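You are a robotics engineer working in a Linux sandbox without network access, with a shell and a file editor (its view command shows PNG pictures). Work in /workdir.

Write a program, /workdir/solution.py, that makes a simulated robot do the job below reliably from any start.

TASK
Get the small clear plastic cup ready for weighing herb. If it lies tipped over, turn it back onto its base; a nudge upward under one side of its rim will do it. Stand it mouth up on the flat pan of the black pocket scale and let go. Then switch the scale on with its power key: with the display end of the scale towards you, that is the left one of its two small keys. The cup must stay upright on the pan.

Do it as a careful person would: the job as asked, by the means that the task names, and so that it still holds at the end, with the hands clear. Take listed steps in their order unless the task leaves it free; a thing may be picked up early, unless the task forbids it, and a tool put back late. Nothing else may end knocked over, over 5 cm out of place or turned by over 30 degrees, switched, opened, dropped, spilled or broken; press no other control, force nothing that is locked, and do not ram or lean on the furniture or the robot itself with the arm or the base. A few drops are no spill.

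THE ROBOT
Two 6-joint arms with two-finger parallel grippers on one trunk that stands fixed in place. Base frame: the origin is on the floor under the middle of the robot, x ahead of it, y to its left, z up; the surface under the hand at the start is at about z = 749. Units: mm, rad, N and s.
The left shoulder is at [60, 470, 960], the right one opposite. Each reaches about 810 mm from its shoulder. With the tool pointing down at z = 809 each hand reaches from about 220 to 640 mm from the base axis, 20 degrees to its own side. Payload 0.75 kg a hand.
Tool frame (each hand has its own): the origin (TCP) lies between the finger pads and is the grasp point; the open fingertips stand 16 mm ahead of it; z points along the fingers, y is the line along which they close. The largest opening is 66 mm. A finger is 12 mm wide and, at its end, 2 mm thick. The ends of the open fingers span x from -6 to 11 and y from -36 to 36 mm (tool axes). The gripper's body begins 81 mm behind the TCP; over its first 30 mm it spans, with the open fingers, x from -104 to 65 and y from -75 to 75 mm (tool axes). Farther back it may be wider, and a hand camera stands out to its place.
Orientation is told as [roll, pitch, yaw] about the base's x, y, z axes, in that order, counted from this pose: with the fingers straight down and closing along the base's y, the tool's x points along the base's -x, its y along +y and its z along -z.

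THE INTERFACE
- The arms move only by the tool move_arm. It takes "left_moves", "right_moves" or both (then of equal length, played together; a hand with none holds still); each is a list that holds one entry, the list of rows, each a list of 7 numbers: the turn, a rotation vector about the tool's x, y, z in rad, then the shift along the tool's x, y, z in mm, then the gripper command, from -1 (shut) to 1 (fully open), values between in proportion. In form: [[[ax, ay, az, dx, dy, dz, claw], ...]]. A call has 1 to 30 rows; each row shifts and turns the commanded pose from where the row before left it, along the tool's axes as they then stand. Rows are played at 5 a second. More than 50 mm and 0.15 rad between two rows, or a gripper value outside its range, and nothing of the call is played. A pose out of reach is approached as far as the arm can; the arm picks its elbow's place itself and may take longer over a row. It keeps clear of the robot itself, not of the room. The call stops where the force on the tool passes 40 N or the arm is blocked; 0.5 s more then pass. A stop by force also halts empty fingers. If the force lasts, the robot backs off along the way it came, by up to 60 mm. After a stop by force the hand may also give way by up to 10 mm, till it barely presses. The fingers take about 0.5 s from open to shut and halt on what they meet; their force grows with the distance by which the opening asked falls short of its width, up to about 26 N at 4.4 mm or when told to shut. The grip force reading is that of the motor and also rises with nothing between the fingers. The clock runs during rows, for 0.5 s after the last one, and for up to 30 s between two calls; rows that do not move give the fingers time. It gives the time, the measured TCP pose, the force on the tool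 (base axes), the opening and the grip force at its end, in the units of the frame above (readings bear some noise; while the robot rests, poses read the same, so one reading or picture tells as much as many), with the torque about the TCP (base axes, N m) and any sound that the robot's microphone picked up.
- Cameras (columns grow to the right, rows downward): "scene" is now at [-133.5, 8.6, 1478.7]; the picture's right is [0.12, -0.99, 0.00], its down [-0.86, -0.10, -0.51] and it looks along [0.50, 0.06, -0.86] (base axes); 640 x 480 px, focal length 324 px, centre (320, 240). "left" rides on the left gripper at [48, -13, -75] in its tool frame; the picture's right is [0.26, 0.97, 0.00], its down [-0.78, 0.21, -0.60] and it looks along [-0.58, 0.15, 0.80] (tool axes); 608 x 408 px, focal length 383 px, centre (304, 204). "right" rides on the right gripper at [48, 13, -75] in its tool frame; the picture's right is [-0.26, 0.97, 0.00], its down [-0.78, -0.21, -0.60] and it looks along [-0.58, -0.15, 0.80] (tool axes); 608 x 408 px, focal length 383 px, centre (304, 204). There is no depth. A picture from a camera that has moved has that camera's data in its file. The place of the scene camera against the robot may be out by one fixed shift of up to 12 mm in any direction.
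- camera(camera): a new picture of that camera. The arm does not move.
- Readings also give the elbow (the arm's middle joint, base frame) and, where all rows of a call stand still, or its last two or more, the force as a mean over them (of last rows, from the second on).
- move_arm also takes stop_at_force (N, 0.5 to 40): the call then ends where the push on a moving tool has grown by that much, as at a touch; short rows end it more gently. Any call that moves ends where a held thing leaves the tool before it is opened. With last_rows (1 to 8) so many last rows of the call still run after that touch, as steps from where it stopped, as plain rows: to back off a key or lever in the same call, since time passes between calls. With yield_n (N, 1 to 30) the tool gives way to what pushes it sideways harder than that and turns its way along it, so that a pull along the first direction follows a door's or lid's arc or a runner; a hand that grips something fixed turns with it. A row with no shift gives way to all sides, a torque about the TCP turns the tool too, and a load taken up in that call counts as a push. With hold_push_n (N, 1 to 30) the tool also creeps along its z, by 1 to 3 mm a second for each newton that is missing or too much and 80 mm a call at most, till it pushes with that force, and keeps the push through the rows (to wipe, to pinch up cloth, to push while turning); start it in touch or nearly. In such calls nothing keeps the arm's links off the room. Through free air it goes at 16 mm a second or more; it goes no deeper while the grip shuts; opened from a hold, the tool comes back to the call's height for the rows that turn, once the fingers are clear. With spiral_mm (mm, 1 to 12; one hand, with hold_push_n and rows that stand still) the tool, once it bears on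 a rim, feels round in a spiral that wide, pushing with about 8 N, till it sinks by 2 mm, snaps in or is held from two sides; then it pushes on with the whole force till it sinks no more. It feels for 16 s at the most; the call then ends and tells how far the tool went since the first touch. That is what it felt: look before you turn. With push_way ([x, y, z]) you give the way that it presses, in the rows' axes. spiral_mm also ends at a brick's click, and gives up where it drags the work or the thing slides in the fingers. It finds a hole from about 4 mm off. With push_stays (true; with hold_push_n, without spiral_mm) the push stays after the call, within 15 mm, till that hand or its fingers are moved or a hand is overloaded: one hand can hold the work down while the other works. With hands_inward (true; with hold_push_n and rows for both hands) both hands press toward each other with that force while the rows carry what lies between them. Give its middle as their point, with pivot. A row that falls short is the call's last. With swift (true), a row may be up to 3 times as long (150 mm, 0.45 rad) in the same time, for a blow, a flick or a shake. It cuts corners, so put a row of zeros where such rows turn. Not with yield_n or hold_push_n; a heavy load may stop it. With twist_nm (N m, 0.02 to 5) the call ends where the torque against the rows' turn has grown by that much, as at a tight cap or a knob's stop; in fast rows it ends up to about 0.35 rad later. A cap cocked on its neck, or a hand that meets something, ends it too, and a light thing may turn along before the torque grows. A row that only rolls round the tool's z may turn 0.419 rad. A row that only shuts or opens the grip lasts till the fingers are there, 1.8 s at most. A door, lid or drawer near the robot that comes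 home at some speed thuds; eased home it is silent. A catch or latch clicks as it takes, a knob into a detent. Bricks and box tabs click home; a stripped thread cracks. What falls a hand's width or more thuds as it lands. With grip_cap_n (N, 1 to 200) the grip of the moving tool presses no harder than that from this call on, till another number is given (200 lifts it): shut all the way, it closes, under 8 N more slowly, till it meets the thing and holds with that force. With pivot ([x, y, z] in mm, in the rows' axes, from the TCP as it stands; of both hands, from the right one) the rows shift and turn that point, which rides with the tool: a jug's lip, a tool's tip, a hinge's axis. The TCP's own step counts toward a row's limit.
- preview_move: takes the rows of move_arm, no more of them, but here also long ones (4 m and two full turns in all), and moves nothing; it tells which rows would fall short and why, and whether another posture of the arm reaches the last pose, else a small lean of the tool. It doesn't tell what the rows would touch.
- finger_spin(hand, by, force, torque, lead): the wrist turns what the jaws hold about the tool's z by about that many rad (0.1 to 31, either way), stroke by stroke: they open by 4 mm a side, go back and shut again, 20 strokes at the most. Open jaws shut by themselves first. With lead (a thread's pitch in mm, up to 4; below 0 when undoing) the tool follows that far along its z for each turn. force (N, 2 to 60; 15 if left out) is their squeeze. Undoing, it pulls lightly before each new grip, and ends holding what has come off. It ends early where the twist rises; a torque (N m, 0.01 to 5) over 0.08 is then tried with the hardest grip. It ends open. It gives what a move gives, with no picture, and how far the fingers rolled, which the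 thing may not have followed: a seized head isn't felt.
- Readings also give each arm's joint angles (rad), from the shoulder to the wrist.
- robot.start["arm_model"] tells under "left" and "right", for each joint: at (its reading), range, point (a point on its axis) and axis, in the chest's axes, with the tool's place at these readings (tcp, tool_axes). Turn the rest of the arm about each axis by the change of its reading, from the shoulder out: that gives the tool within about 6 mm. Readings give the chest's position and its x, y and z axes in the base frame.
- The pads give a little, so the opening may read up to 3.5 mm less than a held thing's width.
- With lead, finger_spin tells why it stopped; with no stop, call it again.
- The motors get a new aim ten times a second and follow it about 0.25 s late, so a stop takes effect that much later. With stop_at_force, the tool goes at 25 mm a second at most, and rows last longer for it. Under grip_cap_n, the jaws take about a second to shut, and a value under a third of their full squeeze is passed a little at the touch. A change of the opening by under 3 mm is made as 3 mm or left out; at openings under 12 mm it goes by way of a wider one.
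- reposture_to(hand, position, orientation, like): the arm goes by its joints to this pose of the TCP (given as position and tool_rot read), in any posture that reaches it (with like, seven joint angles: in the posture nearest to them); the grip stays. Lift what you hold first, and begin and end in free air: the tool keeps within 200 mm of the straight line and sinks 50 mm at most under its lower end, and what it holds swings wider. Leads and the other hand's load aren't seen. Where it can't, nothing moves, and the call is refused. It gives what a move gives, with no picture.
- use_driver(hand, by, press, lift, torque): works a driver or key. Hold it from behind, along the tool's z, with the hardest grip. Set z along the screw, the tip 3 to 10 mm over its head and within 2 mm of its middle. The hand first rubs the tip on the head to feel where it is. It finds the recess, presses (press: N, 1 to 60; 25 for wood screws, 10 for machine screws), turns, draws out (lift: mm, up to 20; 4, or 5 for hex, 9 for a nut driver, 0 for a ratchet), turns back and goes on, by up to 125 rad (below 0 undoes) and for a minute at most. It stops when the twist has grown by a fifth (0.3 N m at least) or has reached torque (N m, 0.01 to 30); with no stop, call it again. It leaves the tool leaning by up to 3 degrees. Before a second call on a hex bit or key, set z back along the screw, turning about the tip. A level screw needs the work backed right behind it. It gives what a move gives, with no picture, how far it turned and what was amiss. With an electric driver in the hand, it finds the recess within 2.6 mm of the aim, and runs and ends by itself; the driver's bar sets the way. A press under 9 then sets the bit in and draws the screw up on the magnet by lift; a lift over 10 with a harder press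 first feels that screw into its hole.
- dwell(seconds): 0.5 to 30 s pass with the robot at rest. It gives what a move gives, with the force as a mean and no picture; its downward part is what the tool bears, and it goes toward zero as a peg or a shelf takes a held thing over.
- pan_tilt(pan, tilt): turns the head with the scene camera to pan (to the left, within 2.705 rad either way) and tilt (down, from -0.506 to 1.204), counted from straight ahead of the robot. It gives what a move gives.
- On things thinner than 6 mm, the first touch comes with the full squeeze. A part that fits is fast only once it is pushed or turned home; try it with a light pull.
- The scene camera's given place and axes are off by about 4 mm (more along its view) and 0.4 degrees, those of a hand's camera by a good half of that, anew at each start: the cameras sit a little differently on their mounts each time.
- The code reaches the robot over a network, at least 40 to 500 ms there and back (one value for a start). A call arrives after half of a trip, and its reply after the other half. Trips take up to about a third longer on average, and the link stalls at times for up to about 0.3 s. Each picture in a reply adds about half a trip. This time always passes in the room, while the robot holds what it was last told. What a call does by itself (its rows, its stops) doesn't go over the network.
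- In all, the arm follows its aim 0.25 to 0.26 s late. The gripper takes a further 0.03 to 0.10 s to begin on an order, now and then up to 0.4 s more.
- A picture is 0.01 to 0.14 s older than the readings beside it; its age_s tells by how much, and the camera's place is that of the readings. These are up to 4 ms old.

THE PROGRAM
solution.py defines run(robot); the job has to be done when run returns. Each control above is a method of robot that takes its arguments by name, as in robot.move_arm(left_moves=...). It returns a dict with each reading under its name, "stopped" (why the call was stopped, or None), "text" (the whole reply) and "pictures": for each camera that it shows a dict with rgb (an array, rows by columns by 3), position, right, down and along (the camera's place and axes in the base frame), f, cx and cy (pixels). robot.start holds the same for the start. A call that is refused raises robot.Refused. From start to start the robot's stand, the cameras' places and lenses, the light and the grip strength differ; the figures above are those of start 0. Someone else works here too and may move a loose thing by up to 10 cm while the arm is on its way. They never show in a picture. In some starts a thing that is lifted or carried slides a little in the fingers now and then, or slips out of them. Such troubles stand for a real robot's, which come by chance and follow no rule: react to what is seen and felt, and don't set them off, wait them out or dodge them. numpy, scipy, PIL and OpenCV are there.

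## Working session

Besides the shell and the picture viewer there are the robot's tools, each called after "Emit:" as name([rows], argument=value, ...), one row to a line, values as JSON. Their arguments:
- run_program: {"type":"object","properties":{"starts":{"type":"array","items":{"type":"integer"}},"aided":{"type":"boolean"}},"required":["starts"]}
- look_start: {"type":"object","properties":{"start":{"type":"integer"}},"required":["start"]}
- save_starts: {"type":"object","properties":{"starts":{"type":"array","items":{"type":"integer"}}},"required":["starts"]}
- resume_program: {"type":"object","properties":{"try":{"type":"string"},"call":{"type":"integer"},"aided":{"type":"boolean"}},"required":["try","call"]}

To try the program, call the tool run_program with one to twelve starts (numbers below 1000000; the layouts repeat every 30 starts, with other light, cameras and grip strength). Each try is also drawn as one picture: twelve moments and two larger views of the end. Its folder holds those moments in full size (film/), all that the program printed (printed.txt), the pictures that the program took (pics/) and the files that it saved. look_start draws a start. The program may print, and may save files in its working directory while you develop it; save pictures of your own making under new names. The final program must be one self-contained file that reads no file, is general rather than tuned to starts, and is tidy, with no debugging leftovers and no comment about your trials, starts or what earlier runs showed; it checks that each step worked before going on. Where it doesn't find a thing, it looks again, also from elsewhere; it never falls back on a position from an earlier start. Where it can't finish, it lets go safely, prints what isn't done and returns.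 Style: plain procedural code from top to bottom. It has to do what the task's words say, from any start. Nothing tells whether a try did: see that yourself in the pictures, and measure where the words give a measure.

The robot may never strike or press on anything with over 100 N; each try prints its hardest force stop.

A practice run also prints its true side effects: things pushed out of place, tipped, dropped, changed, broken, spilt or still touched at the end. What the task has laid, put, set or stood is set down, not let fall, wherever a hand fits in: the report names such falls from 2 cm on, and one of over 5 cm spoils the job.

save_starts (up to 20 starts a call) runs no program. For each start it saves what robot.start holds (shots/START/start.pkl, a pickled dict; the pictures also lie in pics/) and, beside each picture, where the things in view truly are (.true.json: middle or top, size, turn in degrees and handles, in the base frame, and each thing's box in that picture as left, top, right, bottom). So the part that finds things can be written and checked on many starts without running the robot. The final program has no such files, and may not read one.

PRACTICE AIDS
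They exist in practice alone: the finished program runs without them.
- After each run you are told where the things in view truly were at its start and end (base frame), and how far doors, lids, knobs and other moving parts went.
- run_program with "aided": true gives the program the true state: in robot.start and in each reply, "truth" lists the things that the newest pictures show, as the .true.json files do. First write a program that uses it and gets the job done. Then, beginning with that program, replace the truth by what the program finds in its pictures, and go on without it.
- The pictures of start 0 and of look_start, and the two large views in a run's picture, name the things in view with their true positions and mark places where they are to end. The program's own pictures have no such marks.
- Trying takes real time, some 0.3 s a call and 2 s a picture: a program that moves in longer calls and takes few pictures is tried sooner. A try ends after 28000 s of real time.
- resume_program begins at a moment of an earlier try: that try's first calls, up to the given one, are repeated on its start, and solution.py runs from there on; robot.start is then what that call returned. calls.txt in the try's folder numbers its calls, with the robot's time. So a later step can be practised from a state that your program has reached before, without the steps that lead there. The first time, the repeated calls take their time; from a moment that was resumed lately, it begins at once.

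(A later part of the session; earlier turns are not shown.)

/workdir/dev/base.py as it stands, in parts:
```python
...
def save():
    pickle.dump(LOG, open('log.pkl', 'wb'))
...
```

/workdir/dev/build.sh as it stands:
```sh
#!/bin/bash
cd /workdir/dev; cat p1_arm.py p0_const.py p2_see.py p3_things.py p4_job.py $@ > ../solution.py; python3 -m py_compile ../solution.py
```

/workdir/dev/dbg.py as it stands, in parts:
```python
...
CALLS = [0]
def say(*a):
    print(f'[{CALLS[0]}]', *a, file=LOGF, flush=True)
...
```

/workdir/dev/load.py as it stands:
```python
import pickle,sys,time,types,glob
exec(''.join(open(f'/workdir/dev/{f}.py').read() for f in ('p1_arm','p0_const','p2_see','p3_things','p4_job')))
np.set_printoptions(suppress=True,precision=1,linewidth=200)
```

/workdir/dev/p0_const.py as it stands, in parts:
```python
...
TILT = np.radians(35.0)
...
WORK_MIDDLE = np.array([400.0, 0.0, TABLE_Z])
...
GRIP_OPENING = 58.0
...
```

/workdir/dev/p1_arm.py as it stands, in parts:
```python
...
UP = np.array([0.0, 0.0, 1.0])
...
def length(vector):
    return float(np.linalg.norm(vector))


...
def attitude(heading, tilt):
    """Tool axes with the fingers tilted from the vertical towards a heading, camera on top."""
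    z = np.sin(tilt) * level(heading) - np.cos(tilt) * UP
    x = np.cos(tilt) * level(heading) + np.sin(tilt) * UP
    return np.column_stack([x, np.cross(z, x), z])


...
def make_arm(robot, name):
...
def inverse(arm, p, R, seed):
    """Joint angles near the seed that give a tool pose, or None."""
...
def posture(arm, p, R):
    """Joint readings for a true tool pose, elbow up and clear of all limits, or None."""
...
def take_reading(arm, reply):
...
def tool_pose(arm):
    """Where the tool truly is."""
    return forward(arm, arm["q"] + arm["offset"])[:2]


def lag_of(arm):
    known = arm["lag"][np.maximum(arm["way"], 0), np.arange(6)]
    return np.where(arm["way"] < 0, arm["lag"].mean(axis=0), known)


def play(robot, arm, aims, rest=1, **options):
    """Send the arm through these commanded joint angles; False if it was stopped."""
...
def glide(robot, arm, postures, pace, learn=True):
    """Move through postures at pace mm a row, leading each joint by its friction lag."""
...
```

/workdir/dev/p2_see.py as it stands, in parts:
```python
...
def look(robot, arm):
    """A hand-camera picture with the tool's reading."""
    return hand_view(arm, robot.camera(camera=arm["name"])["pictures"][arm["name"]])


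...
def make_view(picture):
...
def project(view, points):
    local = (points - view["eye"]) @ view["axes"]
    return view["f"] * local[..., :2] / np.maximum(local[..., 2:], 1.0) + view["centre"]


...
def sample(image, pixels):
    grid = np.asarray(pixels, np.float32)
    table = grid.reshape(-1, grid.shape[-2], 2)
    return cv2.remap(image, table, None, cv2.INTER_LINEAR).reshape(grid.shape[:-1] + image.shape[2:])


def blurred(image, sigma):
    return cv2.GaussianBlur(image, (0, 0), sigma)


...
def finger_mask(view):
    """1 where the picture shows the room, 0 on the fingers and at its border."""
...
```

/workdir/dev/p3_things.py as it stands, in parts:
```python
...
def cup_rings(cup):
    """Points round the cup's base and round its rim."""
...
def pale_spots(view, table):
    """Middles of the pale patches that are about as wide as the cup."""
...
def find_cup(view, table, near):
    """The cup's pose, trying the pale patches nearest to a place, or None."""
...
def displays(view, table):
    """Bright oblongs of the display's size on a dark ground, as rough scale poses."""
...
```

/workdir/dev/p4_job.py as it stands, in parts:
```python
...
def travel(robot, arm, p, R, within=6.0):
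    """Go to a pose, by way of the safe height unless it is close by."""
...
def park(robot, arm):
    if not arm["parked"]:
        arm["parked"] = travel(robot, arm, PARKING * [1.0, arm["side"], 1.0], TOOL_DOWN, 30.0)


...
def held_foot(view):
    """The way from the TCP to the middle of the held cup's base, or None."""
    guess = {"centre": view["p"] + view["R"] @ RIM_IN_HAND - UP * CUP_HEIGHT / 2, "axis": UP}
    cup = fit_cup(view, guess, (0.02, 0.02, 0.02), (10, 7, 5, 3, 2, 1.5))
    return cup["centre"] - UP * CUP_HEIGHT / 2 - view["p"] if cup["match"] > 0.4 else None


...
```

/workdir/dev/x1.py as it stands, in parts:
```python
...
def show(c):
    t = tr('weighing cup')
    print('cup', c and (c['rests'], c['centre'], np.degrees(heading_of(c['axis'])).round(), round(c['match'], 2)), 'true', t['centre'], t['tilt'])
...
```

```bash
cd /workdir; cat > dev/show.py <<'E'
exec(open('/workdir/dev/load.py').read())
from PIL import Image, ImageDraw
def load(run):
    out=[]
    for n,arm,v,truth in pickle.load(open(f'/workdir/runs/{run}/views.pkl','rb')):
        v['rgb']=v['rgb'].astype(np.float32); v['grey']=v['rgb'].mean(axis=2); v['free']=finger_mask(v); v['smooth']=blurred(v['grey'],0.8)
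        v['dark']=dark_limit(v) if 'dark_limit' in globals() else v['dark']
        out.append((n,arm,v,truth))
    return out
def sheet(items,path='/tmp/m.png',cols=3):
    W=Image.new('RGB',(608*cols,408*((len(items)+cols-1)//cols)))
    for i,(im,label) in enumerate(items):
        im=Image.fromarray(im.astype(np.uint8)); ImageDraw.Draw(im).text((4,4),label,fill=(255,255,0)); W.paste(im,((i%cols)*608,(i//cols)*408))
    W.save(path)
def marked(v,cup=None):
    im=np.ascontiguousarray(v['rgb'].astype(np.uint8))
    cs=cv2.findContours((v['free']>0).astype(np.uint8),cv2.RETR_LIST,cv2.CHAIN_APPROX_NONE)[0]
    cv2.drawContours(im,cs,-1,(0,120,255),1)
    if cup:
        for p in project(v,cup_rings(cup)): cv2.circle(im,tuple(int(round(x)) for x in p),1,(255,0,0),-1)
    return im
if __name__=='__main__':
    items=[]
    for spec in sys.argv[1:]:
        run,ns=spec.split(':'); ns=[int(x) for x in ns.split(',')]
        for n,arm,v,truth in load(run):
            if n in ns: items.append((marked(v),f'{run} {n} dark {v["dark"]:.0f}'))
    sheet(items)
E
python3 dev/show.py 008_start5:17,20,23,26,45,48 008_start3:35,41,43
```

```text
(no output)
```

View /tmp/m.png

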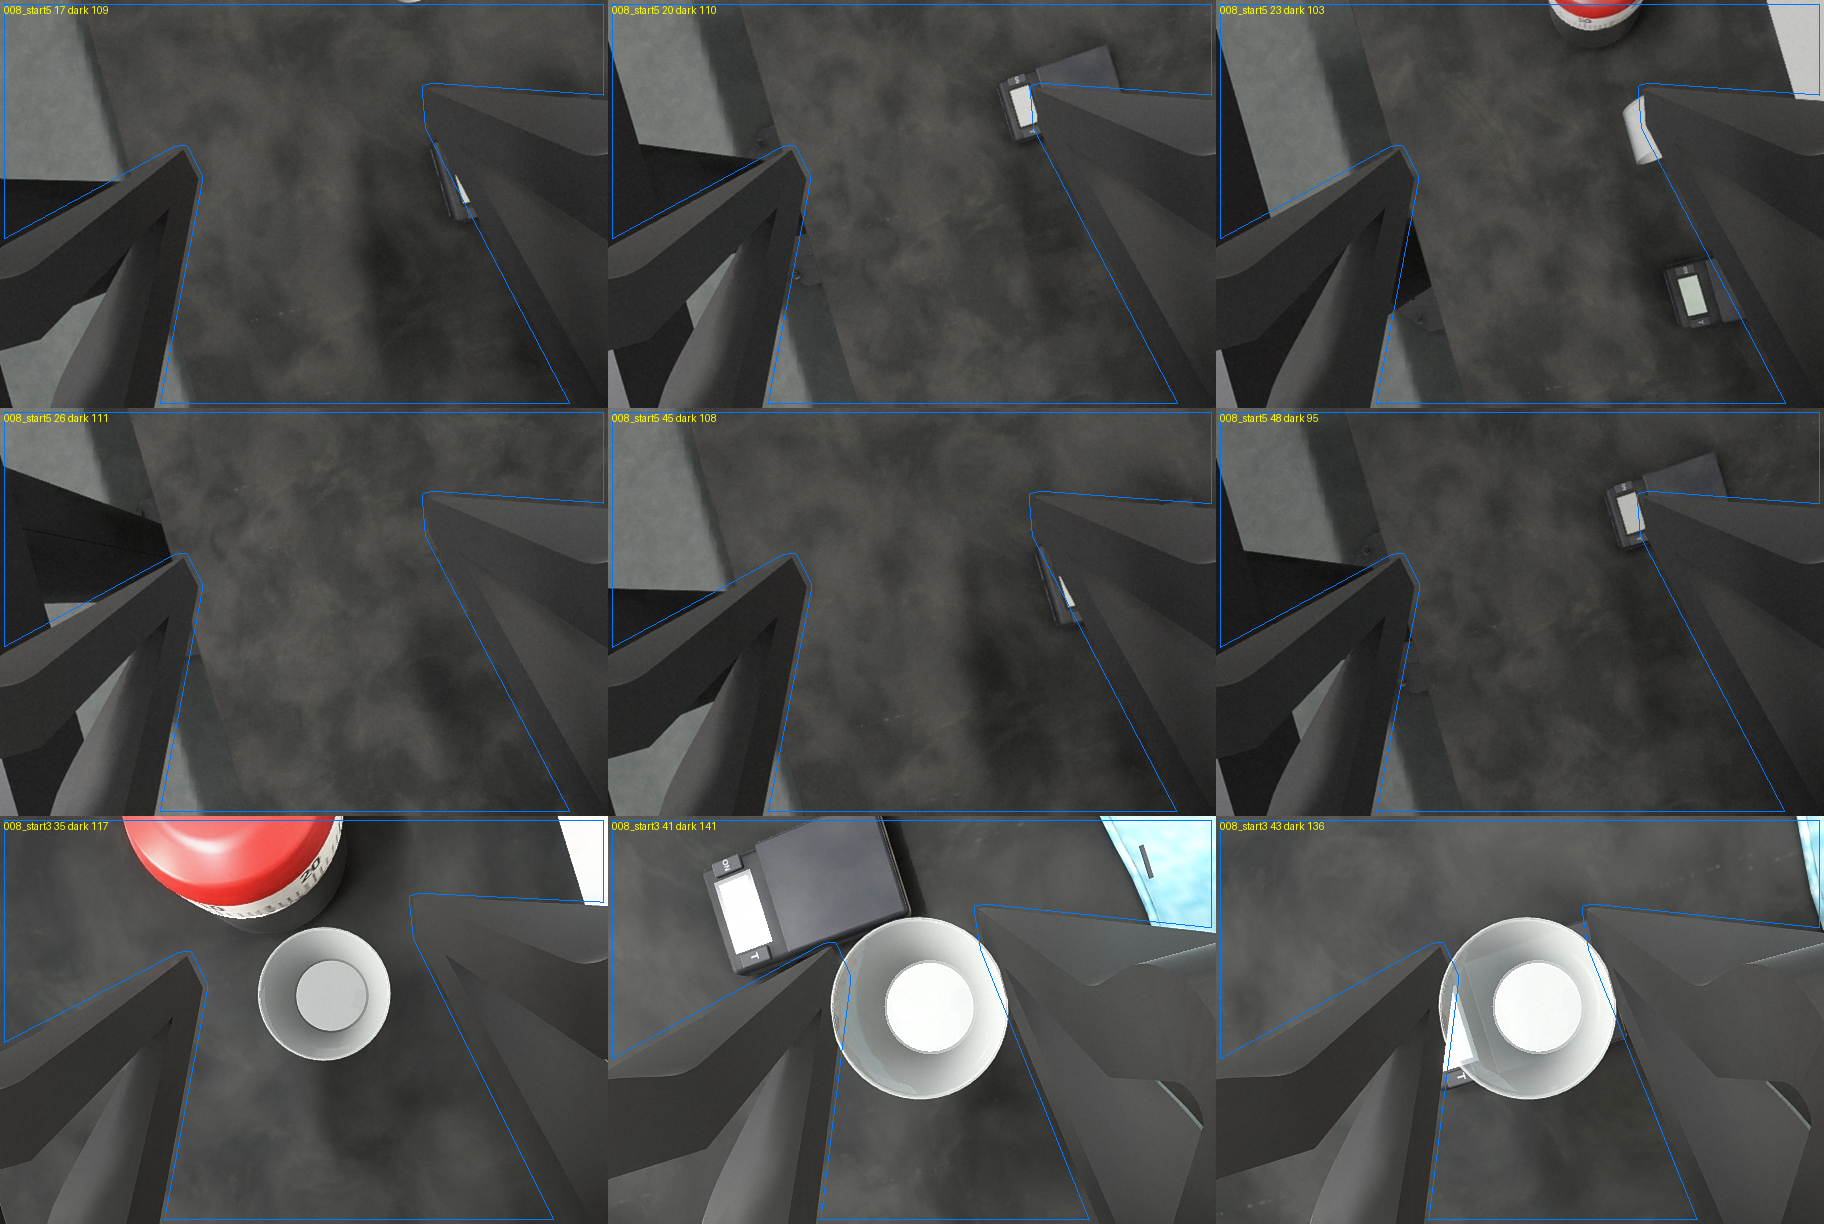

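```bash
cd /workdir; cat > dev/dbg2.py <<'E'
_sj = set_jaws
def set_jaws(robot, arm, opening, **k):
    grip = bool(k) or (opening == GRIP_OPENING and arm['claw'] == -1 and arm['width'] > 20)
    if grip:
        v = look(robot, arm); say('BEFORE', opening, v['p']); f = held_foot(v); say('   foot', f + v['p'])
    _sj(robot, arm, opening, **k)
    if grip:
        v = look(robot, arm); say('AFTER', v['p']); f = held_foot(v); say('   foot', f + v['p'])
_go = go
def go(robot, arm, p, R, pace=30.0, within=4.0):
    n = CALLS[0]; r = _go(robot, arm, p, R, pace, within)
    if within <= 2.5: say('   go', p, tool_pose(arm)[0] - p, CALLS[0] - n)
    return r
def switch_on(*a): return True
E
dev/build.sh dbg.py dbg2.py
```

```text
(no output)
```

Emit:
run_program(starts=[3,7,8], aided=true)

```text
start 3: the program ran to its end; ended at 86 s after 63 calls; force stops 0; side effects: none; picture: runs/009_start3/film.png
truly, at the start (base frame, mm): weighing cup middle [413.0, 14.0, 767.0], turned -158.0 degrees; scale pan top [442.0, -100.0, 763.0], turned -90.0 degrees; scale power key middle [406.0, -82.0, 761.0], slid to -0.0 (shut 0.0, open 1.0); dial middle [400.0, 110.0, 797.0], turned to -0.0 degrees (shut 0.0, open 355.0); scale tare key middle [406.0, -118.0, 761.0], slid to -0.0 (shut 0.0, open 1.0); kitchen timer middle [400.0, 110.0, 766.0], turned -90.0 degrees; pocket scale middle [430.0, -100.0, 756.0], turned -90.0 degrees; tea bag middle [560.0, 245.0, 753.0]; spare plastic liner sheet middle [615.0, 71.0, 749.0], its own corners [[505.0, 156.0, 749.0], [505.0, -14.0, 749.0], [725.0, -14.0, 750.0], [725.0, 156.0, 749.0]], 100% lying open; wooden pestle middle [663.0, -323.0, 766.0], turned 16.0 degrees; tea bag middle [650.0, 235.0, 753.0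]
truly, at the end (base frame, mm): weighing cup middle [444.0, -96.0, 781.0], turned -113.0 degrees; scale pan top [442.0, -100.0, 763.0], turned -90.0 degrees; scale power key middle [406.0, -82.0, 761.0], slid to -0.0 (shut 0.0, open 1.0); dial middle [400.0, 110.0, 797.0], turned to -0.0 degrees (shut 0.0, open 355.0); kitchen timer middle [400.0, 110.0, 766.0], turned -90.0 degrees; scale tare key middle [406.0, -118.0, 761.0], slid to -0.0 (shut 0.0, open 1.0); pocket scale middle [430.0, -100.0, 756.0], turned -90.0 degrees; tea bag middle [560.0, 245.0, 753.0]; sponge middle [565.0, 455.0, 765.0]; tea bag middle [650.0, 235.0, 753.0]
truly, parts that move: scale power key slides from 0 (shut) to 1 (open) mm: -0 at the start, -0 to -0 on the way, -0 at the end; dial turns from 0 (shut) to 355 (open) degrees: -0 at the start, -0 to -0 on the way, -0 at the end; scale tare key slides from 0 (shut) to 1 (open) mm: -0 at the start, -0 to -0 on the way, -0 at the end

start 7: the program ran to its end; ended at 92 s after 65 calls; force stops 0; side effects: none; picture: runs/009_start7/film.png
truly, at the start (base frame, mm): weighing cup middle [413.0, 14.0, 767.0], turned -158.0 degrees; scale pan top [442.0, -100.0, 763.0], turned -90.0 degrees; scale power key middle [406.0, -82.0, 761.0], slid to -0.0 (shut 0.0, open 1.0); dial middle [400.0, 110.0, 797.0], turned to -0.0 degrees (shut 0.0, open 355.0); kitchen timer middle [400.0, 110.0, 766.0], turned -90.0 degrees; scale tare key middle [406.0, -118.0, 761.0], slid to -0.0 (shut 0.0, open 1.0); pocket scale middle [430.0, -100.0, 756.0], turned -90.0 degrees; tea bag middle [560.0, 245.0, 753.0]; spare plastic liner sheet middle [615.0, 71.0, 749.0], its own corners [[505.0, 156.0, 749.0], [505.0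, -14.0, 749.0], [725.0, -14.0, 750.0], [725.0, 156.0, 749.0]], 100% lying open; tea bag middle [650.0, 235.0, 753.0]; sponge middle [565.0, 455.0, 765.0]; wooden pestle middle [663.0, -323.0, 766.0], turned 16.0 degrees; open filter bag middle [750.0, 295.0, 784.0]; filling beaker middle [750.0, 295.0, 772.0], turned -90.0 degrees; sealed sachet middle [763.0, -163.0, 797.0], turned -94.0 degrees; sealed sachet middle [764.0, -181.0, 797.0], turned -94.0 degrees
truly, at the end (base frame, mm): weighing cup middle [443.0, -97.0, 781.0], turned -114.0 degrees; scale pan top [442.0, -100.0, 763.0], turned -90.0 degrees; scale power key middle [406.0, -82.0, 761.0], slid to -0.0 (shut 0.0, open 1.0); dial middle [400.0, 110.0, 797.0], turned to -0.0 degrees (shut 0.0, open 355.0); kitchen timer middle [400.0, 110.0, 766.0], turned -90.0 degrees; scale tare key middle [406.0, -118.0, 761.0], slid to -0.0 (shut 0.0, open 1.0); pocket scale middle [430.0, -100.0, 756.0], turned -90.0 degrees; tea bag middle [560.0, 245.0, 753.0]; sponge middle [565.0, 455.0, 765.0]; wooden pestle middle [663.0, -323.0, 766.0], turned 16.0 degrees; tea bag middle [650.0, 235.0, 753.0]
truly, parts that move: scale power key slides from 0 (shut) to 1 (open) mm: -0 at the start, -0 to -0 on the way, -0 at the end; dial turns from 0 (shut) to 355 (open) degrees: -0 at the start, -0 to -0 on the way, -0 at the end; scale tare key slides from 0 (shut) to 1 (open) mm: -0 at the start, -0 to -0 on the way, -0 at the end

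start 8: the program ran to its end; ended at 81 s after 70 calls; force stops 0; side effects: none; picture: runs/009_start8/film.png
truly, at the start (base frame, mm): weighing cup middle [363.0, 64.0, 767.0], turned -158.0 degrees; scale pan top [392.0, -50.0, 763.0], turned -90.0 degrees; scale power key middle [356.0, -32.0, 761.0], slid to -0.0 (shut 0.0, open 1.0); dial middle [350.0, 160.0, 797.0], turned to -0.0 degrees (shut 0.0, open 355.0); kitchen timer middle [350.0, 160.0, 766.0], turned -90.0 degrees; scale tare key middle [356.0, -68.0, 761.0], slid to -0.0 (shut 0.0, open 1.0); spare plastic liner sheet middle [565.0, 121.0, 749.0], its own corners [[455.0, 206.0, 749.0], [455.0, 36.0, 749.0], [675.0, 36.0, 750.0], [675.0, 206.0, 749.0]], 100% lying open; pocket scale middle [380.0, -50.0, 756.0], turned -90.0 degrees; tea bag middle [510.0, 295.0, 753.0]; tea bag middle [600.0, 285.0, 753.0]; sealed sachet middle [723.0, 13.0, 797.0], turned -94.0 degrees; sealed sachet middle [722.0, 9.0, 797.0], turned -94.0 degrees; sealed sachet middle [722.0, 5.0, 796.0], turned -94.0 degrees; sealed sachet middle [721.0, 1.0, 797.0], turned -94.0 degrees; sealed sachet middle [721.0, -3.0, 797.0], turned -94.0 degrees; sealed sachet middle [720.0, -7.0, 797.0], turned -94.0 degrees
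truly, at the end (base frame, mm): weighing cup middle [391.0, -49.0, 781.0], turned -114.0 degrees; scale pan top [392.0, -50.0, 763.0], turned -90.0 degrees; dial middle [350.0, 160.0, 797.0], turned to -0.0 degrees (shut 0.0, open 355.0); kitchen timer middle [350.0, 160.0, 766.0], turned -90.0 degrees; tea bag middle [510.0, 295.0, 753.0]; pocket scale middle [380.0, -50.0, 756.0], turned -90.0 degrees; sponge middle [515.0, 505.0, 765.0]; tea bag middle [600.0, 285.0, 753.0]; wooden mortar middle [596.0, -474.0, 805.0], turned -90.0 degrees; wooden pestle middle [613.0, -273.0, 766.0], turned 16.0 degrees; spare plastic liner sheet middle [565.0, 121.0, 749.0], its own corners [[455.0, 206.0, 749.0], [455.0, 36.0, 749.0], [675.0, 36.0, 750.0], [675.0, 206.0, 749.0]], 100% lying open
truly, parts that move: scale power key slides from 0 (shut) to 1 (open) mm: -0 at the start, -0 to -0 on the way, -0 at the end; dial turns from 0 (shut) to 355 (open) degrees: -0 at the start, -0 to -0 on the way, -0 at the end; scale tare key slides from 0 (shut) to 1 (open) mm: -0 at the start, -0 to -0 on the way, -0 at the end
```

```bash
cd /workdir; for s in 3 7 8; do echo == $s; sed 's/np.float64//g; s/array//g' runs/009_start$s/log.txt | sed -n '/put the cup/,/on pan True/p'; done
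```

```text
== 3
[31] choose put the cup on the pan right 85
[35]   cup (([410.2,  57.5, 765.5]), -7, 1.0, 0.98, 1.0) true ([406.0, 50.0, 766.0], 0, -116.0)
[36]    go [410.1  55.8 797.9] [ 0.  -1.1 -0.4] 1
[37]    go [410.1  55.8 781.9] [ 0.7  0.1 -0.1] 1
[38] BEFORE 0.0 [411.2  57.1 782.1]
[38]   held [ 0.5 -1.2 -0.4] 58.1 ([406.0, 50.0, 766.0], 0, -116.0)
[38]    foot [410.   57.4 747.7]
[40] AFTER [412.4  59.3 782.8]
[40]   held [-3.6 -0.1 -2.2] 37.2 ([408.0, 48.0, 767.0], 1, -111.0)
[40]    foot [411.9  55.2 747.5]
[40] picked [410.2  57.5 748. ] 37.2
[43]   scale (([411.6, -92.3, 762.7]), 1.3) true ([430.0, -100.0, 756.0], 0, -90.0)
[45]   held [-3.9 -0.1 -3.2] 37.2 ([441.0, -104.0, 793.0], 1, -113.0)
[46]    go [448.6 -86.4 806.3] [-0.3 -0.   0.9] 1
[48] BEFORE 58.0 [450.  -83.6 797. ]
[48]   held [-3.8 -0.1 -3.5] 37.2 ([444.0, -97.0, 780.0], 0, -113.0)
[48]    foot [449.4 -88.7 762.7]
[50] AFTER [450.9 -83.9 795.8]
[50]   held [-2.9 -0.7 -4.7] 58.1 ([444.0, -96.0, 781.0], 0, -113.0)
[50]    foot [449.7 -88.8 762.9]
[55]   cup (([449.5, -88.4, 781.7]), 45, 1.0, 1.0, 1.0) true ([444.0, -96.0, 781.0], 0, -113.0)
[57]   scale (([411.7, -92.4, 762.3]), 1.3) true ([430.0, -100.0, 756.0], 0, -90.0)
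[57] on pan True [1.3 3.1 0.9]
== 7
[31] choose put the cup on the pan right 85
[35]   cup (([409. ,  49.8, 767. ]), -8, 1.0, 0.98, 1.0) true ([408.0, 49.0, 766.0], 0, -114.0)
[36]    go [408.9  48.1 799.4] [-0.9  0.2  1.4] 1
[38]    go [408.9  48.1 783.4] [ 0.3 -0.8 -1.7] 2
[39] BEFORE 0.0 [409.1  48.2 781.9]
[39]   held [ 2.3  0.1 -1.3] 58.0 ([408.0, 49.0, 766.0], 0, -114.0)
[39]    foot [409.3  49.3 749.2]
[41] AFTER [409.8  48.3 781.9]
[41]   held [ 2.1 -0.  -0.7] 37.8 ([408.0, 49.0, 766.0], 0, -114.0)
[41]    foot [409.9  49.6 748.7]
[41] picked [409.   49.8 749.5] 37.8
[44]   scale (([408.2, -99.5, 763.7]), 0.4) true ([430.0, -100.0, 756.0], 0, -90.0)
[46]   held [ 2.1 -0.  -3. ] 37.4 ([439.0, -100.0, 793.0], 2, -114.0)
[48]    go [444.7 -99.2 804.1] [-0.6  0.  -0.9] 2
[50] BEFORE 58.0 [445.3 -96.5 794.8]
[50]   held [ 2.1 -0.  -3.1] 37.4 ([443.0, -97.0, 781.0], 0, -114.0)
[50]    foot [445.3 -96.5 763.5]
[52] AFTER [444.8 -96.8 794.4]
[52]   held [ 3.  -0.1 -3.5] 58.4 ([443.0, -97.0, 781.0], 0, -114.0)
[52]    foot [444.7 -96.4 764. ]
[57]   cup (([444.8, -96.6, 782. ]), 25, 1.0, 1.0, 1.0) true ([443.0, -97.0, 781.0], 0, -114.0)
[59]   scale (([408.1, -99.5, 763.9]), 0.4) true ([430.0, -100.0, 756.0], 0, -90.0)
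[59] on pan True [ 0.2  2.7 -0.4]
== 8
[31] choose put the cup on the pan right 85
[36]   cup (([347.4, 101.6, 769. ]), -28, 1.0, 0.99, 1.0) true ([357.0, 98.0, 766.0], 0, -115.0)
[38]    go [347.3 100.  801.4] [ 0.1 -1.  -1.2] 2
[39]    go [347.3 100.  785.4] [-1.  -1.  -0.7] 1
[40] BEFORE 0.0 [346.3  99.4 784.9]
[40]   held [2.2 0.8 0.4] 58.0 ([357.0, 98.0, 766.0], 0, -115.0)
[40]    foot [347.2 101.4 750.9]
[42] AFTER [345.  100.3 784.2]
[42]   held [ 3.3  0.1 -0.6] 38.4 ([355.0, 99.0, 767.0], 0, -114.0)
[42]    foot [345.3 102.6 751.5]
[42] picked [347.5 101.6 751.5] 38.4
[46]   scale (([346.9, -46.6, 764.2]), 1.3) true ([380.0, -50.0, 756.0], 0, -90.0)
[48]   held [ 3.3  0.1 -0.7] 38.4 ([392.0, -48.0, 796.0], 1, -115.0)
[53]    go [383.2 -48.  805.7] [-1.3 -0.8  0. ] 5
[55] BEFORE 58.0 [381.9 -47.3 796.1]
[55]   held [ 3.4  0.1 -1.3] 38.4 ([391.0, -49.0, 780.0], 0, -114.0)
[55]    foot [382.2 -45.3 764.1]
[57] AFTER [382.7 -47.1 794.4]
[57]   held [ 4.7 -0.8 -3.2] 58.4 ([391.0, -49.0, 781.0], 0, -114.0)
[57]    foot [382.1 -45.  764.7]
[62]   cup (([382.4, -45.9, 782.7]), 20, 1.0, 0.97, 1.0) true ([391.0, -49.0, 781.0], 0, -114.0)
[64]   scale (([347.4, -46.8, 764. ]), 1.3) true ([380.0, -50.0, 756.0], 0, -90.0)
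[64] on pan True [-1.5  0.1  0.2]
```

```bash
cd /workdir; cat > dev/x2.py <<'E'

np.set_printoptions(suppress=True, precision=1, linewidth=200)
def run(robot):
    f = open('log.txt', 'w')
    right, left = make_arm(robot, 'right'), make_arm(robot, 'left')
    park(robot, left)
    arm = right
    R = attitude(np.radians(85), TILT)
    p = np.array([410., 50, 900])
    travel(robot, arm, p, R)
    for d, pace in (((0, 0, -30), 15), ((0, 0, -16), 10), ((0, 0, -12), 4), ((0, 0, 25), 10), ((30, -130, 0), 20), ((-25, 35, 0), 20), ((0, 0, -4), 10), ((0, 0, -12), 4)):
        p = p + d
        q0 = arm['q']
        glide(robot, arm, [posture(arm, p, R)], pace)
        cmd = inverse(arm, *arm['aim'], arm['q'])
        print(d, 'dq', (1e3 * (posture(arm, p, R) - q0)).round(), 'lag', (1e3 * lag_of(arm)).round(), file=f)
        for k in range(4):
            print('    ', 1e3 * (cmd - arm['q']), tool_pose(arm)[0] - p, file=f)
            take_reading(arm, robot.dwell(seconds=0.5 * 2 ** k))
    f.close()
E
dev/build.sh x2.py
```

```text
(no output)
```

Emit:
run_program(starts=[3], aided=true)

```text
start 3: the program ran to its end; ended at 105 s after 44 calls; force stops 0; side effects: none; picture: runs/010_start3/film.png
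truly, at the start (base frame, mm): weighing cup middle [413.0, 14.0, 767.0], turned -158.0 degrees; scale pan top [442.0, -100.0, 763.0], turned -90.0 degrees; scale power key middle [406.0, -82.0, 761.0], slid to -0.0 (shut 0.0, open 1.0); dial middle [400.0, 110.0, 797.0], turned to -0.0 degrees (shut 0.0, open 355.0); scale tare key middle [406.0, -118.0, 761.0], slid to -0.0 (shut 0.0, open 1.0); kitchen timer middle [400.0, 110.0, 766.0], turned -90.0 degrees; pocket scale middle [430.0, -100.0, 756.0], turned -90.0 degrees; tea bag middle [560.0, 245.0, 753.0]; spare plastic liner sheet middle [615.0, 71.0, 749.0], its own corners [[505.0, 156.0, 749.0], [505.0, -14.0, 749.0], [725.0, -14.0, 750.0], [725.0, 156.0, 749.0]], 100% lying open; wooden pestle middle [663.0, -323.0, 766.0], turned 16.0 degrees; tea bag middle [650.0, 235.0, 753.0]
truly, at the end (base frame, mm): weighing cup middle [413.0, 14.0, 767.0], turned -158.0 degrees; scale pan top [442.0, -100.0, 763.0], turned -90.0 degrees; scale power key middle [406.0, -82.0, 761.0], slid to -0.0 (shut 0.0, open 1.0); pocket scale middle [430.0, -100.0, 756.0], turned -90.0 degrees; scale tare key middle [406.0, -118.0, 761.0], slid to -0.0 (shut 0.0, open 1.0); dial middle [400.0, 110.0, 797.0], turned to -0.0 degrees (shut 0.0, open 355.0); kitchen timer middle [400.0, 110.0, 766.0], turned -90.0 degrees; spare plastic liner sheet middle [615.0, 71.0, 749.0], its own corners [[505.0, 156.0, 749.0], [505.0, -14.0, 749.0], [725.0, -14.0, 750.0], [725.0, 156.0, 749.0]], 100% lying open; tea bag middle [560.0, 245.0, 753.0]; sealed sachet middle [770.0, -61.0, 797.0], turned -94.0 degrees; sealed sachet middle [769.0, -78.0, 797.0], turned -94.0 degrees; sealed sachet middle [770.0, -57.0, 797.0], turned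 -94.0 degrees; sealed sachet middle [771.0, -49.0, 797.0], turned -94.0 degrees; sealed sachet middle [768.0, -86.0, 796.0], turned -94.0 degrees; sealed sachet middle [769.0, -74.0, 795.0], turned -94.0 degrees; sealed sachet middle [771.0, -53.0, 797.0], turned -94.0 degrees
truly, parts that move: scale power key slides from 0 (shut) to 1 (open) mm: -0 at the start, -0 to -0 on the way, -0 at the end; dial turns from 0 (shut) to 355 (open) degrees: -0 at the start, -0 to -0 on the way, -0 at the end; scale tare key slides from 0 (shut) to 1 (open) mm: -0 at the start, -0 to -0 on the way, -0 at the end
```

```bash
cd /workdir; cat runs/010_start3/log.txt
```

```text
(0, 0, -30) dq [ -1.  35.  38.  37. -62. -56.] lag [ -3.   6.  15.  14. -12.  -9.]
     [ -2.6   5.6  16.3  15.9 -13.6 -11.6] [ 0.2 -1.  -1.2]
     [ -2.5   5.7  14.3  14.9 -12.  -10.2] [ 0.1 -1.2 -1.7]
     [ -2.6   4.4  15.6  16.3 -13.8 -13. ] [-0.  -1.3 -2.3]
     [ -2.4   4.1  13.2  16.1 -12.2 -11.8] [-0.1 -1.7 -3.2]
(0, 0, -16) dq [  1.  17.  14.  28. -38. -36.] lag [  1.   7.  13.  14.  -9. -13.]
     [  0.9   7.7  11.6  14.1  -8.  -15.2] [-0.6 -0.  -0.3]
     [  1.    7.3  10.7  13.3  -6.9 -14. ] [-0.6 -0.1 -0.8]
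     [  0.4   6.4  10.5  14.7  -7.7 -16.8] [-1.  -0.2 -1.5]
     [  0.5   4.7  10.6  11.9  -7.9 -14.1] [-1.3 -0.1 -2.4]
(0, 0, -12) dq [ -2.  15.   2.  12. -20. -24.] lag [ -3.   8.  12.  12. -11.  -9.]
     [ -3.1   8.8  11.7  11.7 -11.6  -7.8] [-0.8 -0.   0.5]
     [-2.9  8.1 10.1 11.3 -8.8 -8.2] [-0.6 -0.2 -0.3]
     [ -2.6   8.8   8.1  11.1 -10.6  -7.4] [-1.1 -0.8 -0.7]
     [-2.5  6.5  7.8 10.  -8.  -6.4] [-0.9 -0.8 -2. ]
(0, 0, 25) dq [  1. -39. -25. -36.  49.  49.] lag [  2. -38.  -0.   1.  -4.   4.]
     [  1.8 -39.7   0.4   1.4  -5.2   3.6] [-0.  -0.7 -3.9]
     [  2.  -38.1  -0.3  -0.6  -4.8   4.9] [-0.  -0.6 -3. ]
     [  1.8 -36.9  -0.2  -0.8  -3.6   5.4] [ 0.2 -0.3 -2.1]
     [  2.1 -36.8   4.7  -0.2  -7.9   5.9] [ 0.5  0.2 -0.6]
(30, -130, 0) dq [-233. -217.  405.  205.  -35. -411.] lag [ -3. -35.  12.   3.  -5.  -2.]
     [ -3.5 -34.   11.3  -0.4  -2.8   1.1] [1.2 1.8 2.9]
     [ -3.5 -33.1  10.8   0.1  -2.6  -0.3] [1.2 1.7 3.2]
     [ -3.2 -31.6   9.3   0.1  -2.7  -0.1] [1.  1.4 3.5]
     [ -2.6 -30.3   8.9   0.4  -4.3   0.6] [0.9 1.1 4. ]
(-25, 35, 0) dq [ 94.  18. -21. -45. -37. 114.] lag [ 3. 10. -4. -2. -4.  5.]
     [ 3.6 10.3 -6.2 -3.4 -3.4  5.9] [-0.2 -1.4 -0.6]
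     [ 3.6  9.6 -3.8 -2.  -4.7  4.1] [ 0.1 -1.1 -0.3]
     [ 3.6  9.1 -3.3 -4.5 -3.   6. ] [ 0.4 -0.7 -0.2]
     [ 3.6  7.5 -0.3 -4.1 -5.1  6.8] [ 0.6 -0.3 -0.2]
(0, 0, -4) dq [ 1.  6.  3.  5. -5. -9.] lag [  2.  10.  10.   8.  -5. -10.]
     [  2.2  10.5   9.7   9.6  -5.2 -12.9] [-0.8 -0.7 -0.7]
     [  2.4   9.3  10.3   9.4  -7.1 -12.4] [-1.  -0.8 -1.2]
     [  2.2   8.    9.6   9.4  -5.8 -11.8] [-1.1 -0.9 -2.1]
     [ 2.1  9.   4.9  6.1 -3.7 -9.4] [-1.9 -1.4 -2.8]
(0, 0, -12) dq [ -2.  19.   2.  29. -23. -40.] lag [ -4.  10.  10.  10.  -5. -12.]
     [ -4.2  10.5   9.5  10.5  -4.5 -12.3] [-0.4 -0.1 -0.3]
     [ -4.4  10.6   7.3   9.3  -1.8 -12.4] [-0.5 -0.3 -0.8]
     [ -3.4   9.6   8.1  11.   -4.6 -12.8] [-0.5 -0.8 -1.3]
     [ -2.8   8.9   6.1   8.6  -2.8 -11. ] [-0.5 -1.2 -2.1]
```

```bash
cd /workdir; cat > dev/x2.py <<'E'

np.set_printoptions(suppress=True, precision=1, linewidth=200)
def run(robot):
    f = open('log.txt', 'w')
    right, left = make_arm(robot, 'right'), make_arm(robot, 'left')
    park(robot, left)
    arm = right
    R = attitude(np.radians(85), TILT)
    rng = np.random.default_rng(1)
    travel(robot, arm, np.array([410., 50, 900]), R)
    for trial in range(18):
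        mode = trial % 3
        p = np.array([rng.uniform(360, 440), rng.uniform(-60, 60), 900])
        go(robot, arm, p + 20 * UP, R)
        p = p + [*rng.uniform(-2, 2, 2), 0]
        go(robot, arm, p, R, 15, 2.5)
        p = p - 16 * UP
        q0 = arm['q']
        go(robot, arm, p, R, 10, 2.0)
        e0 = tool_pose(arm)[0] - p
        if mode == 1:
            arm['way'][:] = -1
            play(robot, arm, [arm['q'] + lag_of(arm)], rest=0)
        e1 = tool_pose(arm)[0] - p
        if mode == 2:
            set_jaws(robot, arm, 38.0 if arm['claw'] > 0.5 else 58.0, grip_cap_n=5.0)
        else:
            take_reading(arm, robot.dwell(seconds=1.5))
        print(mode, e0, e1 - e0, tool_pose(arm)[0] - p - e0, (1e3 * arm['lag']).round().astype(int).tolist(), file=f)
    f.close()
E
dev/build.sh x2.py
```

```text
(no output)
```

Emit:
run_program(starts=[3], aided=true)

```text
start 3: the program ran to its end; ended at 139 s after 88 calls; force stops 0; side effects: none; picture: runs/011_start3/film.png
truly, at the start (base frame, mm): weighing cup middle [413.0, 14.0, 767.0], turned -158.0 degrees; scale pan top [442.0, -100.0, 763.0], turned -90.0 degrees; scale power key middle [406.0, -82.0, 761.0], slid to -0.0 (shut 0.0, open 1.0); dial middle [400.0, 110.0, 797.0], turned to -0.0 degrees (shut 0.0, open 355.0); scale tare key middle [406.0, -118.0, 761.0], slid to -0.0 (shut 0.0, open 1.0); kitchen timer middle [400.0, 110.0, 766.0], turned -90.0 degrees; pocket scale middle [430.0, -100.0, 756.0], turned -90.0 degrees; tea bag middle [560.0, 245.0, 753.0]; spare plastic liner sheet middle [615.0, 71.0, 749.0], its own corners [[505.0, 156.0, 749.0], [505.0, -14.0, 749.0], [725.0, -14.0, 750.0], [725.0, 156.0, 749.0]], 100% lying open; wooden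 pestle middle [663.0, -323.0, 766.0], turned 16.0 degrees; tea bag middle [650.0, 235.0, 753.0]
truly, at the end (base frame, mm): weighing cup middle [413.0, 14.0, 767.0], turned -158.0 degrees; scale pan top [442.0, -100.0, 763.0], turned -90.0 degrees; dial middle [400.0, 110.0, 797.0], turned to -0.0 degrees (shut 0.0, open 355.0); kitchen timer middle [400.0, 110.0, 766.0], turned -90.0 degrees; pocket scale middle [430.0, -100.0, 756.0], turned -90.0 degrees; spare plastic liner sheet middle [615.0, 71.0, 749.0], its own corners [[505.0, 156.0, 749.0], [505.0, -14.0, 749.0], [725.0, -14.0, 750.0], [725.0, 156.0, 749.0]], 100% lying open; tea bag middle [560.0, 245.0, 753.0]; tea bag middle [650.0, 235.0, 753.0]; sealed sachet middle [772.0, -41.0, 797.0], turned -94.0 degrees; sealed sachet middle [773.0, -37.0, 797.0], turned -94.0 degrees; sealed sachet middle [771.0, -49.0, 797.0], turned -94.0 degrees; sealed sachet middle [771.0, -53.0, 797.0], turned -94.0 degrees; sealed sachet middle [770.0, -57.0, 797.0], turned -94.0 degrees; sealed sachet middle [770.0, -61.0, 797.0], turned -94.0 degrees; sealed sachet middle [771.0, -65.0, 796.0], turned -94.0 degrees; sealed sachet middle [771.0, -70.0, 796.0], turned -94.0 degrees
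truly, parts that move: scale power key slides from 0 (shut) to 1 (open) mm: -0 at the start, -0 to -0 on the way, -0 at the end; dial turns from 0 (shut) to 355 (open) degrees: -0 at the start, -0 to -0 on the way, -0 at the end; scale tare key slides from 0 (shut) to 1 (open) mm: -0 at the start, -0 to -0 on the way, -0 at the end
```

```bash
cd /workdir; sort -s -k1,1 runs/011_start3/log.txt
```

```text
0 [-0.3 -0.3 -0.2] [0. 0. 0.] [-0.  -0.2 -0.8] [[-4, -40, 2, 5, -3, -3], [1, 10, 5, 9, -5, -1]]
0 [ 0.5 -0.3 -0.3] [0. 0. 0.] [-0.3 -0.1 -0.6] [[-5, -34, 3, 7, -14, -4], [2, 6, 16, 9, -4, 1]]
0 [-0.9  0.   0.1] [0. 0. 0.] [-0.1 -0.  -0.9] [[-2, -35, -7, 0, -6, 1], [2, 9, 8, 3, 3, 6]]
0 [-0.  -0.1  0.9] [0. 0. 0.] [-0.6 -0.4 -1.3] [[-2, -35, -1, 3, -4, -12], [1, 11, 8, 14, -4, -4]]
0 [-0.4 -0.   0.1] [0. 0. 0.] [ 0.4 -0.9 -1.3] [[-4, -38, -5, 6, -2, -12], [2, 10, 7, 17, -3, -2]]
0 [-0.2  0.8  0.5] [0. 0. 0.] [-0.2 -0.4 -0.9] [[-3, -31, -3, 4, -3, 3], [3, 12, 5, 0, -3, 3]]
1 [ 0.3 -0.4 -0.3] [-0.3  0.3 -0.3] [-0.3  0.1 -0.4] [[-4, -36, 2, 5, -3, -6], [1, 10, 7, 11, -5, -1]]
1 [ 0.1 -0.3 -0.3] [-0.4 -0.8 -0.8] [ 0.  -0.6 -0.6] [[-5, -35, 3, 7, -7, -3], [3, 8, 10, 7, 0, 1]]
1 [ 0.5  0.  -0.2] [-1.1  0.2 -0.5] [-0.8  0.2 -0.2] [[-1, -36, -7, 3, -5, -11], [1, 8, 9, 17, 3, 2]]
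1 [-0.4  0.5 -0.3] [-0.5 -0.4 -1.9] [-0.5 -0.3 -1.2] [[-3, -35, -5, 4, -17, -14], [1, 6, 18, 17, 0, -1]]
1 [0.3 0.4 0.1] [-0.2  0.1 -0.4] [-0.1  0.2 -0.2] [[-4, -36, -3, 4, -9, 0], [3, 10, 9, 6, -2, 1]]
1 [-0.3  0.2  0.8] [-0.3  0.3 -0.2] [-0.2  0.4  0.1] [[-4, -31, -1, 11, -2, -9], [1, 13, 6, 9, -1, -7]]
2 [-0.3  0.2  0.4] [0. 0. 0.] [ 0.1 -1.  -3.1] [[-5, -33, 2, 5, 1, -6], [1, 12, 5, 5, -1, -1]]
2 [0.3 0.5 1.1] [0. 0. 0.] [-0.4  0.3 -1.1] [[-3, -35, -6, 1, -13, -2], [3, 6, 16, 7, 3, 6]]
2 [-0.3 -0.1 -0. ] [0. 0. 0.] [ 0.2 -1.3 -4.3] [[-3, -38, -1, 3, -9, -2], [1, 8, 10, 8, -4, 2]]
2 [0.5 0.5 0.7] [0. 0. 0.] [ 0.  -0.3 -1. ] [[-3, -37, -5, 4, -9, -4], [2, 7, 13, 7, -6, -1]]
2 [0.9 0.2 0.2] [0. 0. 0.] [ 1.  -1.5 -1.9] [[-4, -36, -3, 4, -7, -8], [3, 8, 11, 15, -3, 3]]
2 [ 0.6  0.3 -0.2] [0. 0. 0.] [0.7 0.9 2.4] [[-4, -40, 5, 5, -7, -7], [1, 4, 12, 8, -10, -2]]
```

```bash
cd /workdir; sed -n 34,52p runs/009_start3/calls.txt | tr '\n' ';'; echo; sed -n 12,50p runs/011_start3/calls.txt | tr '\n' ';'
```

```text
34 49.9 s move_arm;35 50.1 s camera;36 51.7 s move_arm;37 53.0 s move_arm;38 53.2 s camera;39 56.5 s move_arm;40 56.7 s camera;41 58.4 s move_arm;42 61.6 s move_arm;43 61.8 s camera;44 63.5 s move_arm;45 63.7 s camera;46 65.0 s move_arm;47 66.7 s move_arm;48 66.9 s camera;49 69.0 s move_arm;50 69.2 s camera;51 71.1 s move_arm;52 73.1 s move_arm;
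12 20.0 s move_arm;13 21.4 s move_arm;14 22.4 s move_arm;15 24.6 s dwell;16 26.1 s move_arm;17 27.5 s move_arm;18 28.9 s move_arm;19 32.0 s move_arm;20 33.7 s move_arm;21 34.9 s move_arm;22 36.2 s move_arm;23 37.6 s move_arm;24 38.7 s move_arm;25 41.0 s dwell;26 42.5 s move_arm;27 43.9 s move_arm;28 45.2 s move_arm;29 46.4 s move_arm;30 48.6 s dwell;31 50.4 s move_arm;32 51.7 s move_arm;33 53.0 s move_arm;34 55.0 s move_arm;35 56.6 s move_arm;36 57.9 s move_arm;37 59.3 s move_arm;38 61.5 s dwell;39 63.0 s move_arm;40 64.4 s move_arm;41 65.8 s move_arm;42 66.7 s move_arm;43 68.9 s dwell;44 70.3 s move_arm;45 71.6 s move_arm;46 73.0 s move_arm;47 75.7 s move_arm;48 77.3 s move_arm;49 78.7 s move_arm;50 80.0 s move_arm;
```

```bash
cd /workdir; cat > /tmp/t2.py <<'E'
exec(open('/workdir/dev/show.py').read().split("if __name__")[0])
import json
items=[]
for n in range(30):
    st=pickle.load(open(f'/workdir/shots/{n}/start.pkl','rb'))
    T={t['name']:t for t in json.load(open(f'/workdir/shots/{n}/pics/000_scene.true.json'))['things']}
    v=make_view(st['pictures']['scene'])
    gx,gy=np.meshgrid(np.arange(680,200,-1.0),np.arange(380,-380,-1.0),indexing='ij')
    g=np.dstack([gx,gy,0*gx+762])
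    im=sample(v['rgb'],project(v,g))
    if n%3==0 and n<27: items.append((cv2.resize(im,(608,408)),f'{n}'))
    v['smooth']=blurred(v['grey'],0.5)
    v['dark']=1.6*np.percentile(im.mean(axis=2),30)+12
    t0=time.time()
    sp=pale_spots(v,749.)
    c=find_cup(v,749.,WORK_MIDDLE)
    ds=displays(v,749.)
    tc=np.array(T['weighing cup']['centre']); ts=np.array(T['pocket scale']['centre'])-[24,0,-6]
    print(n,round(v['dark']),len(sp),min([length((s-tc)[:2]) for s in sp]).__round__(),c and ((c['centre']-tc).round(),round(c['rating'],2)),[(d['display']-ts).round()[:2].tolist() for d in ds],round(time.time()-t0,1))
sheet(items)
E
python3 /tmp/t2.py
```

```text
0 71 73 13 (array([ 25.,  -2., -17.]), np.float64(0.66)) [[12.0, -2.0]] 0.2
1 67 49 12 (array([ 14.,  12., -11.]), np.float64(0.89)) [] 0.2
2 51 44 16 None [] 0.4
3 61 36 28 None [] 0.2
4 75 36 12 None [] 0.3
5 54 67 14 (array([ -2.,  -1., -16.]), np.float64(0.74)) [] 0.2
6 71 37 6 None [] 0.2
7 70 23 9 (array([225., 236., -15.]), np.float64(0.65)) [] 0.3
8 75 30 7 (array([13., -3., -9.]), np.float64(0.9)) [] 0.3
9 70 49 16 (array([ 27.,  11., -18.]), np.float64(0.66)) [] 0.3
10 69 46 14 None [[11.0, 7.0]] 0.2
11 76 35 10 (array([14., -1., -8.]), np.float64(0.94)) [] 0.2
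12 72 61 20 (array([ 10., -17., -17.]), np.float64(0.69)) [] 0.2
13 76 64 18 (array([ 27.,   7., -12.]), np.float64(0.85)) [] 0.2
14 69 31 8 (array([ 1.,  6., -9.]), np.float64(0.93)) [[-6.0, 7.0]] 0.3
15 63 31 6 None [] 0.3
16 80 51 6 None [] 0.2
17 64 29 12 None [] 0.3
18 90 35 12 (array([ -0., -13.,   3.]), 0.99) [[-0.0, -13.0]] 0.3
19 73 43 15 (array([100., 216.,  12.]), 0.86) [] 0.2
20 47 69 12 None [] 0.3
21 68 31 7 (array([ 3.,  4., -9.]), np.float64(0.91)) [] 0.2
22 70 23 15 (array([ 14., -13., -15.]), np.float64(0.78)) [] 0.3
23 69 61 3 None [] 0.2
24 60 38 11 (array([  5.,   7., -15.]), np.float64(0.77)) [] 0.2
25 68 50 5 None [] 0.3
26 88 58 9 (array([  7.,  -8., -15.]), np.float64(0.78)) [] 0.2
27 79 58 13 None [] 0.2
28 76 32 12 None [] 0.3
29 98 40 3 (array([-3.,  0., -2.]), np.float64(1.0)) [] 0.2
```

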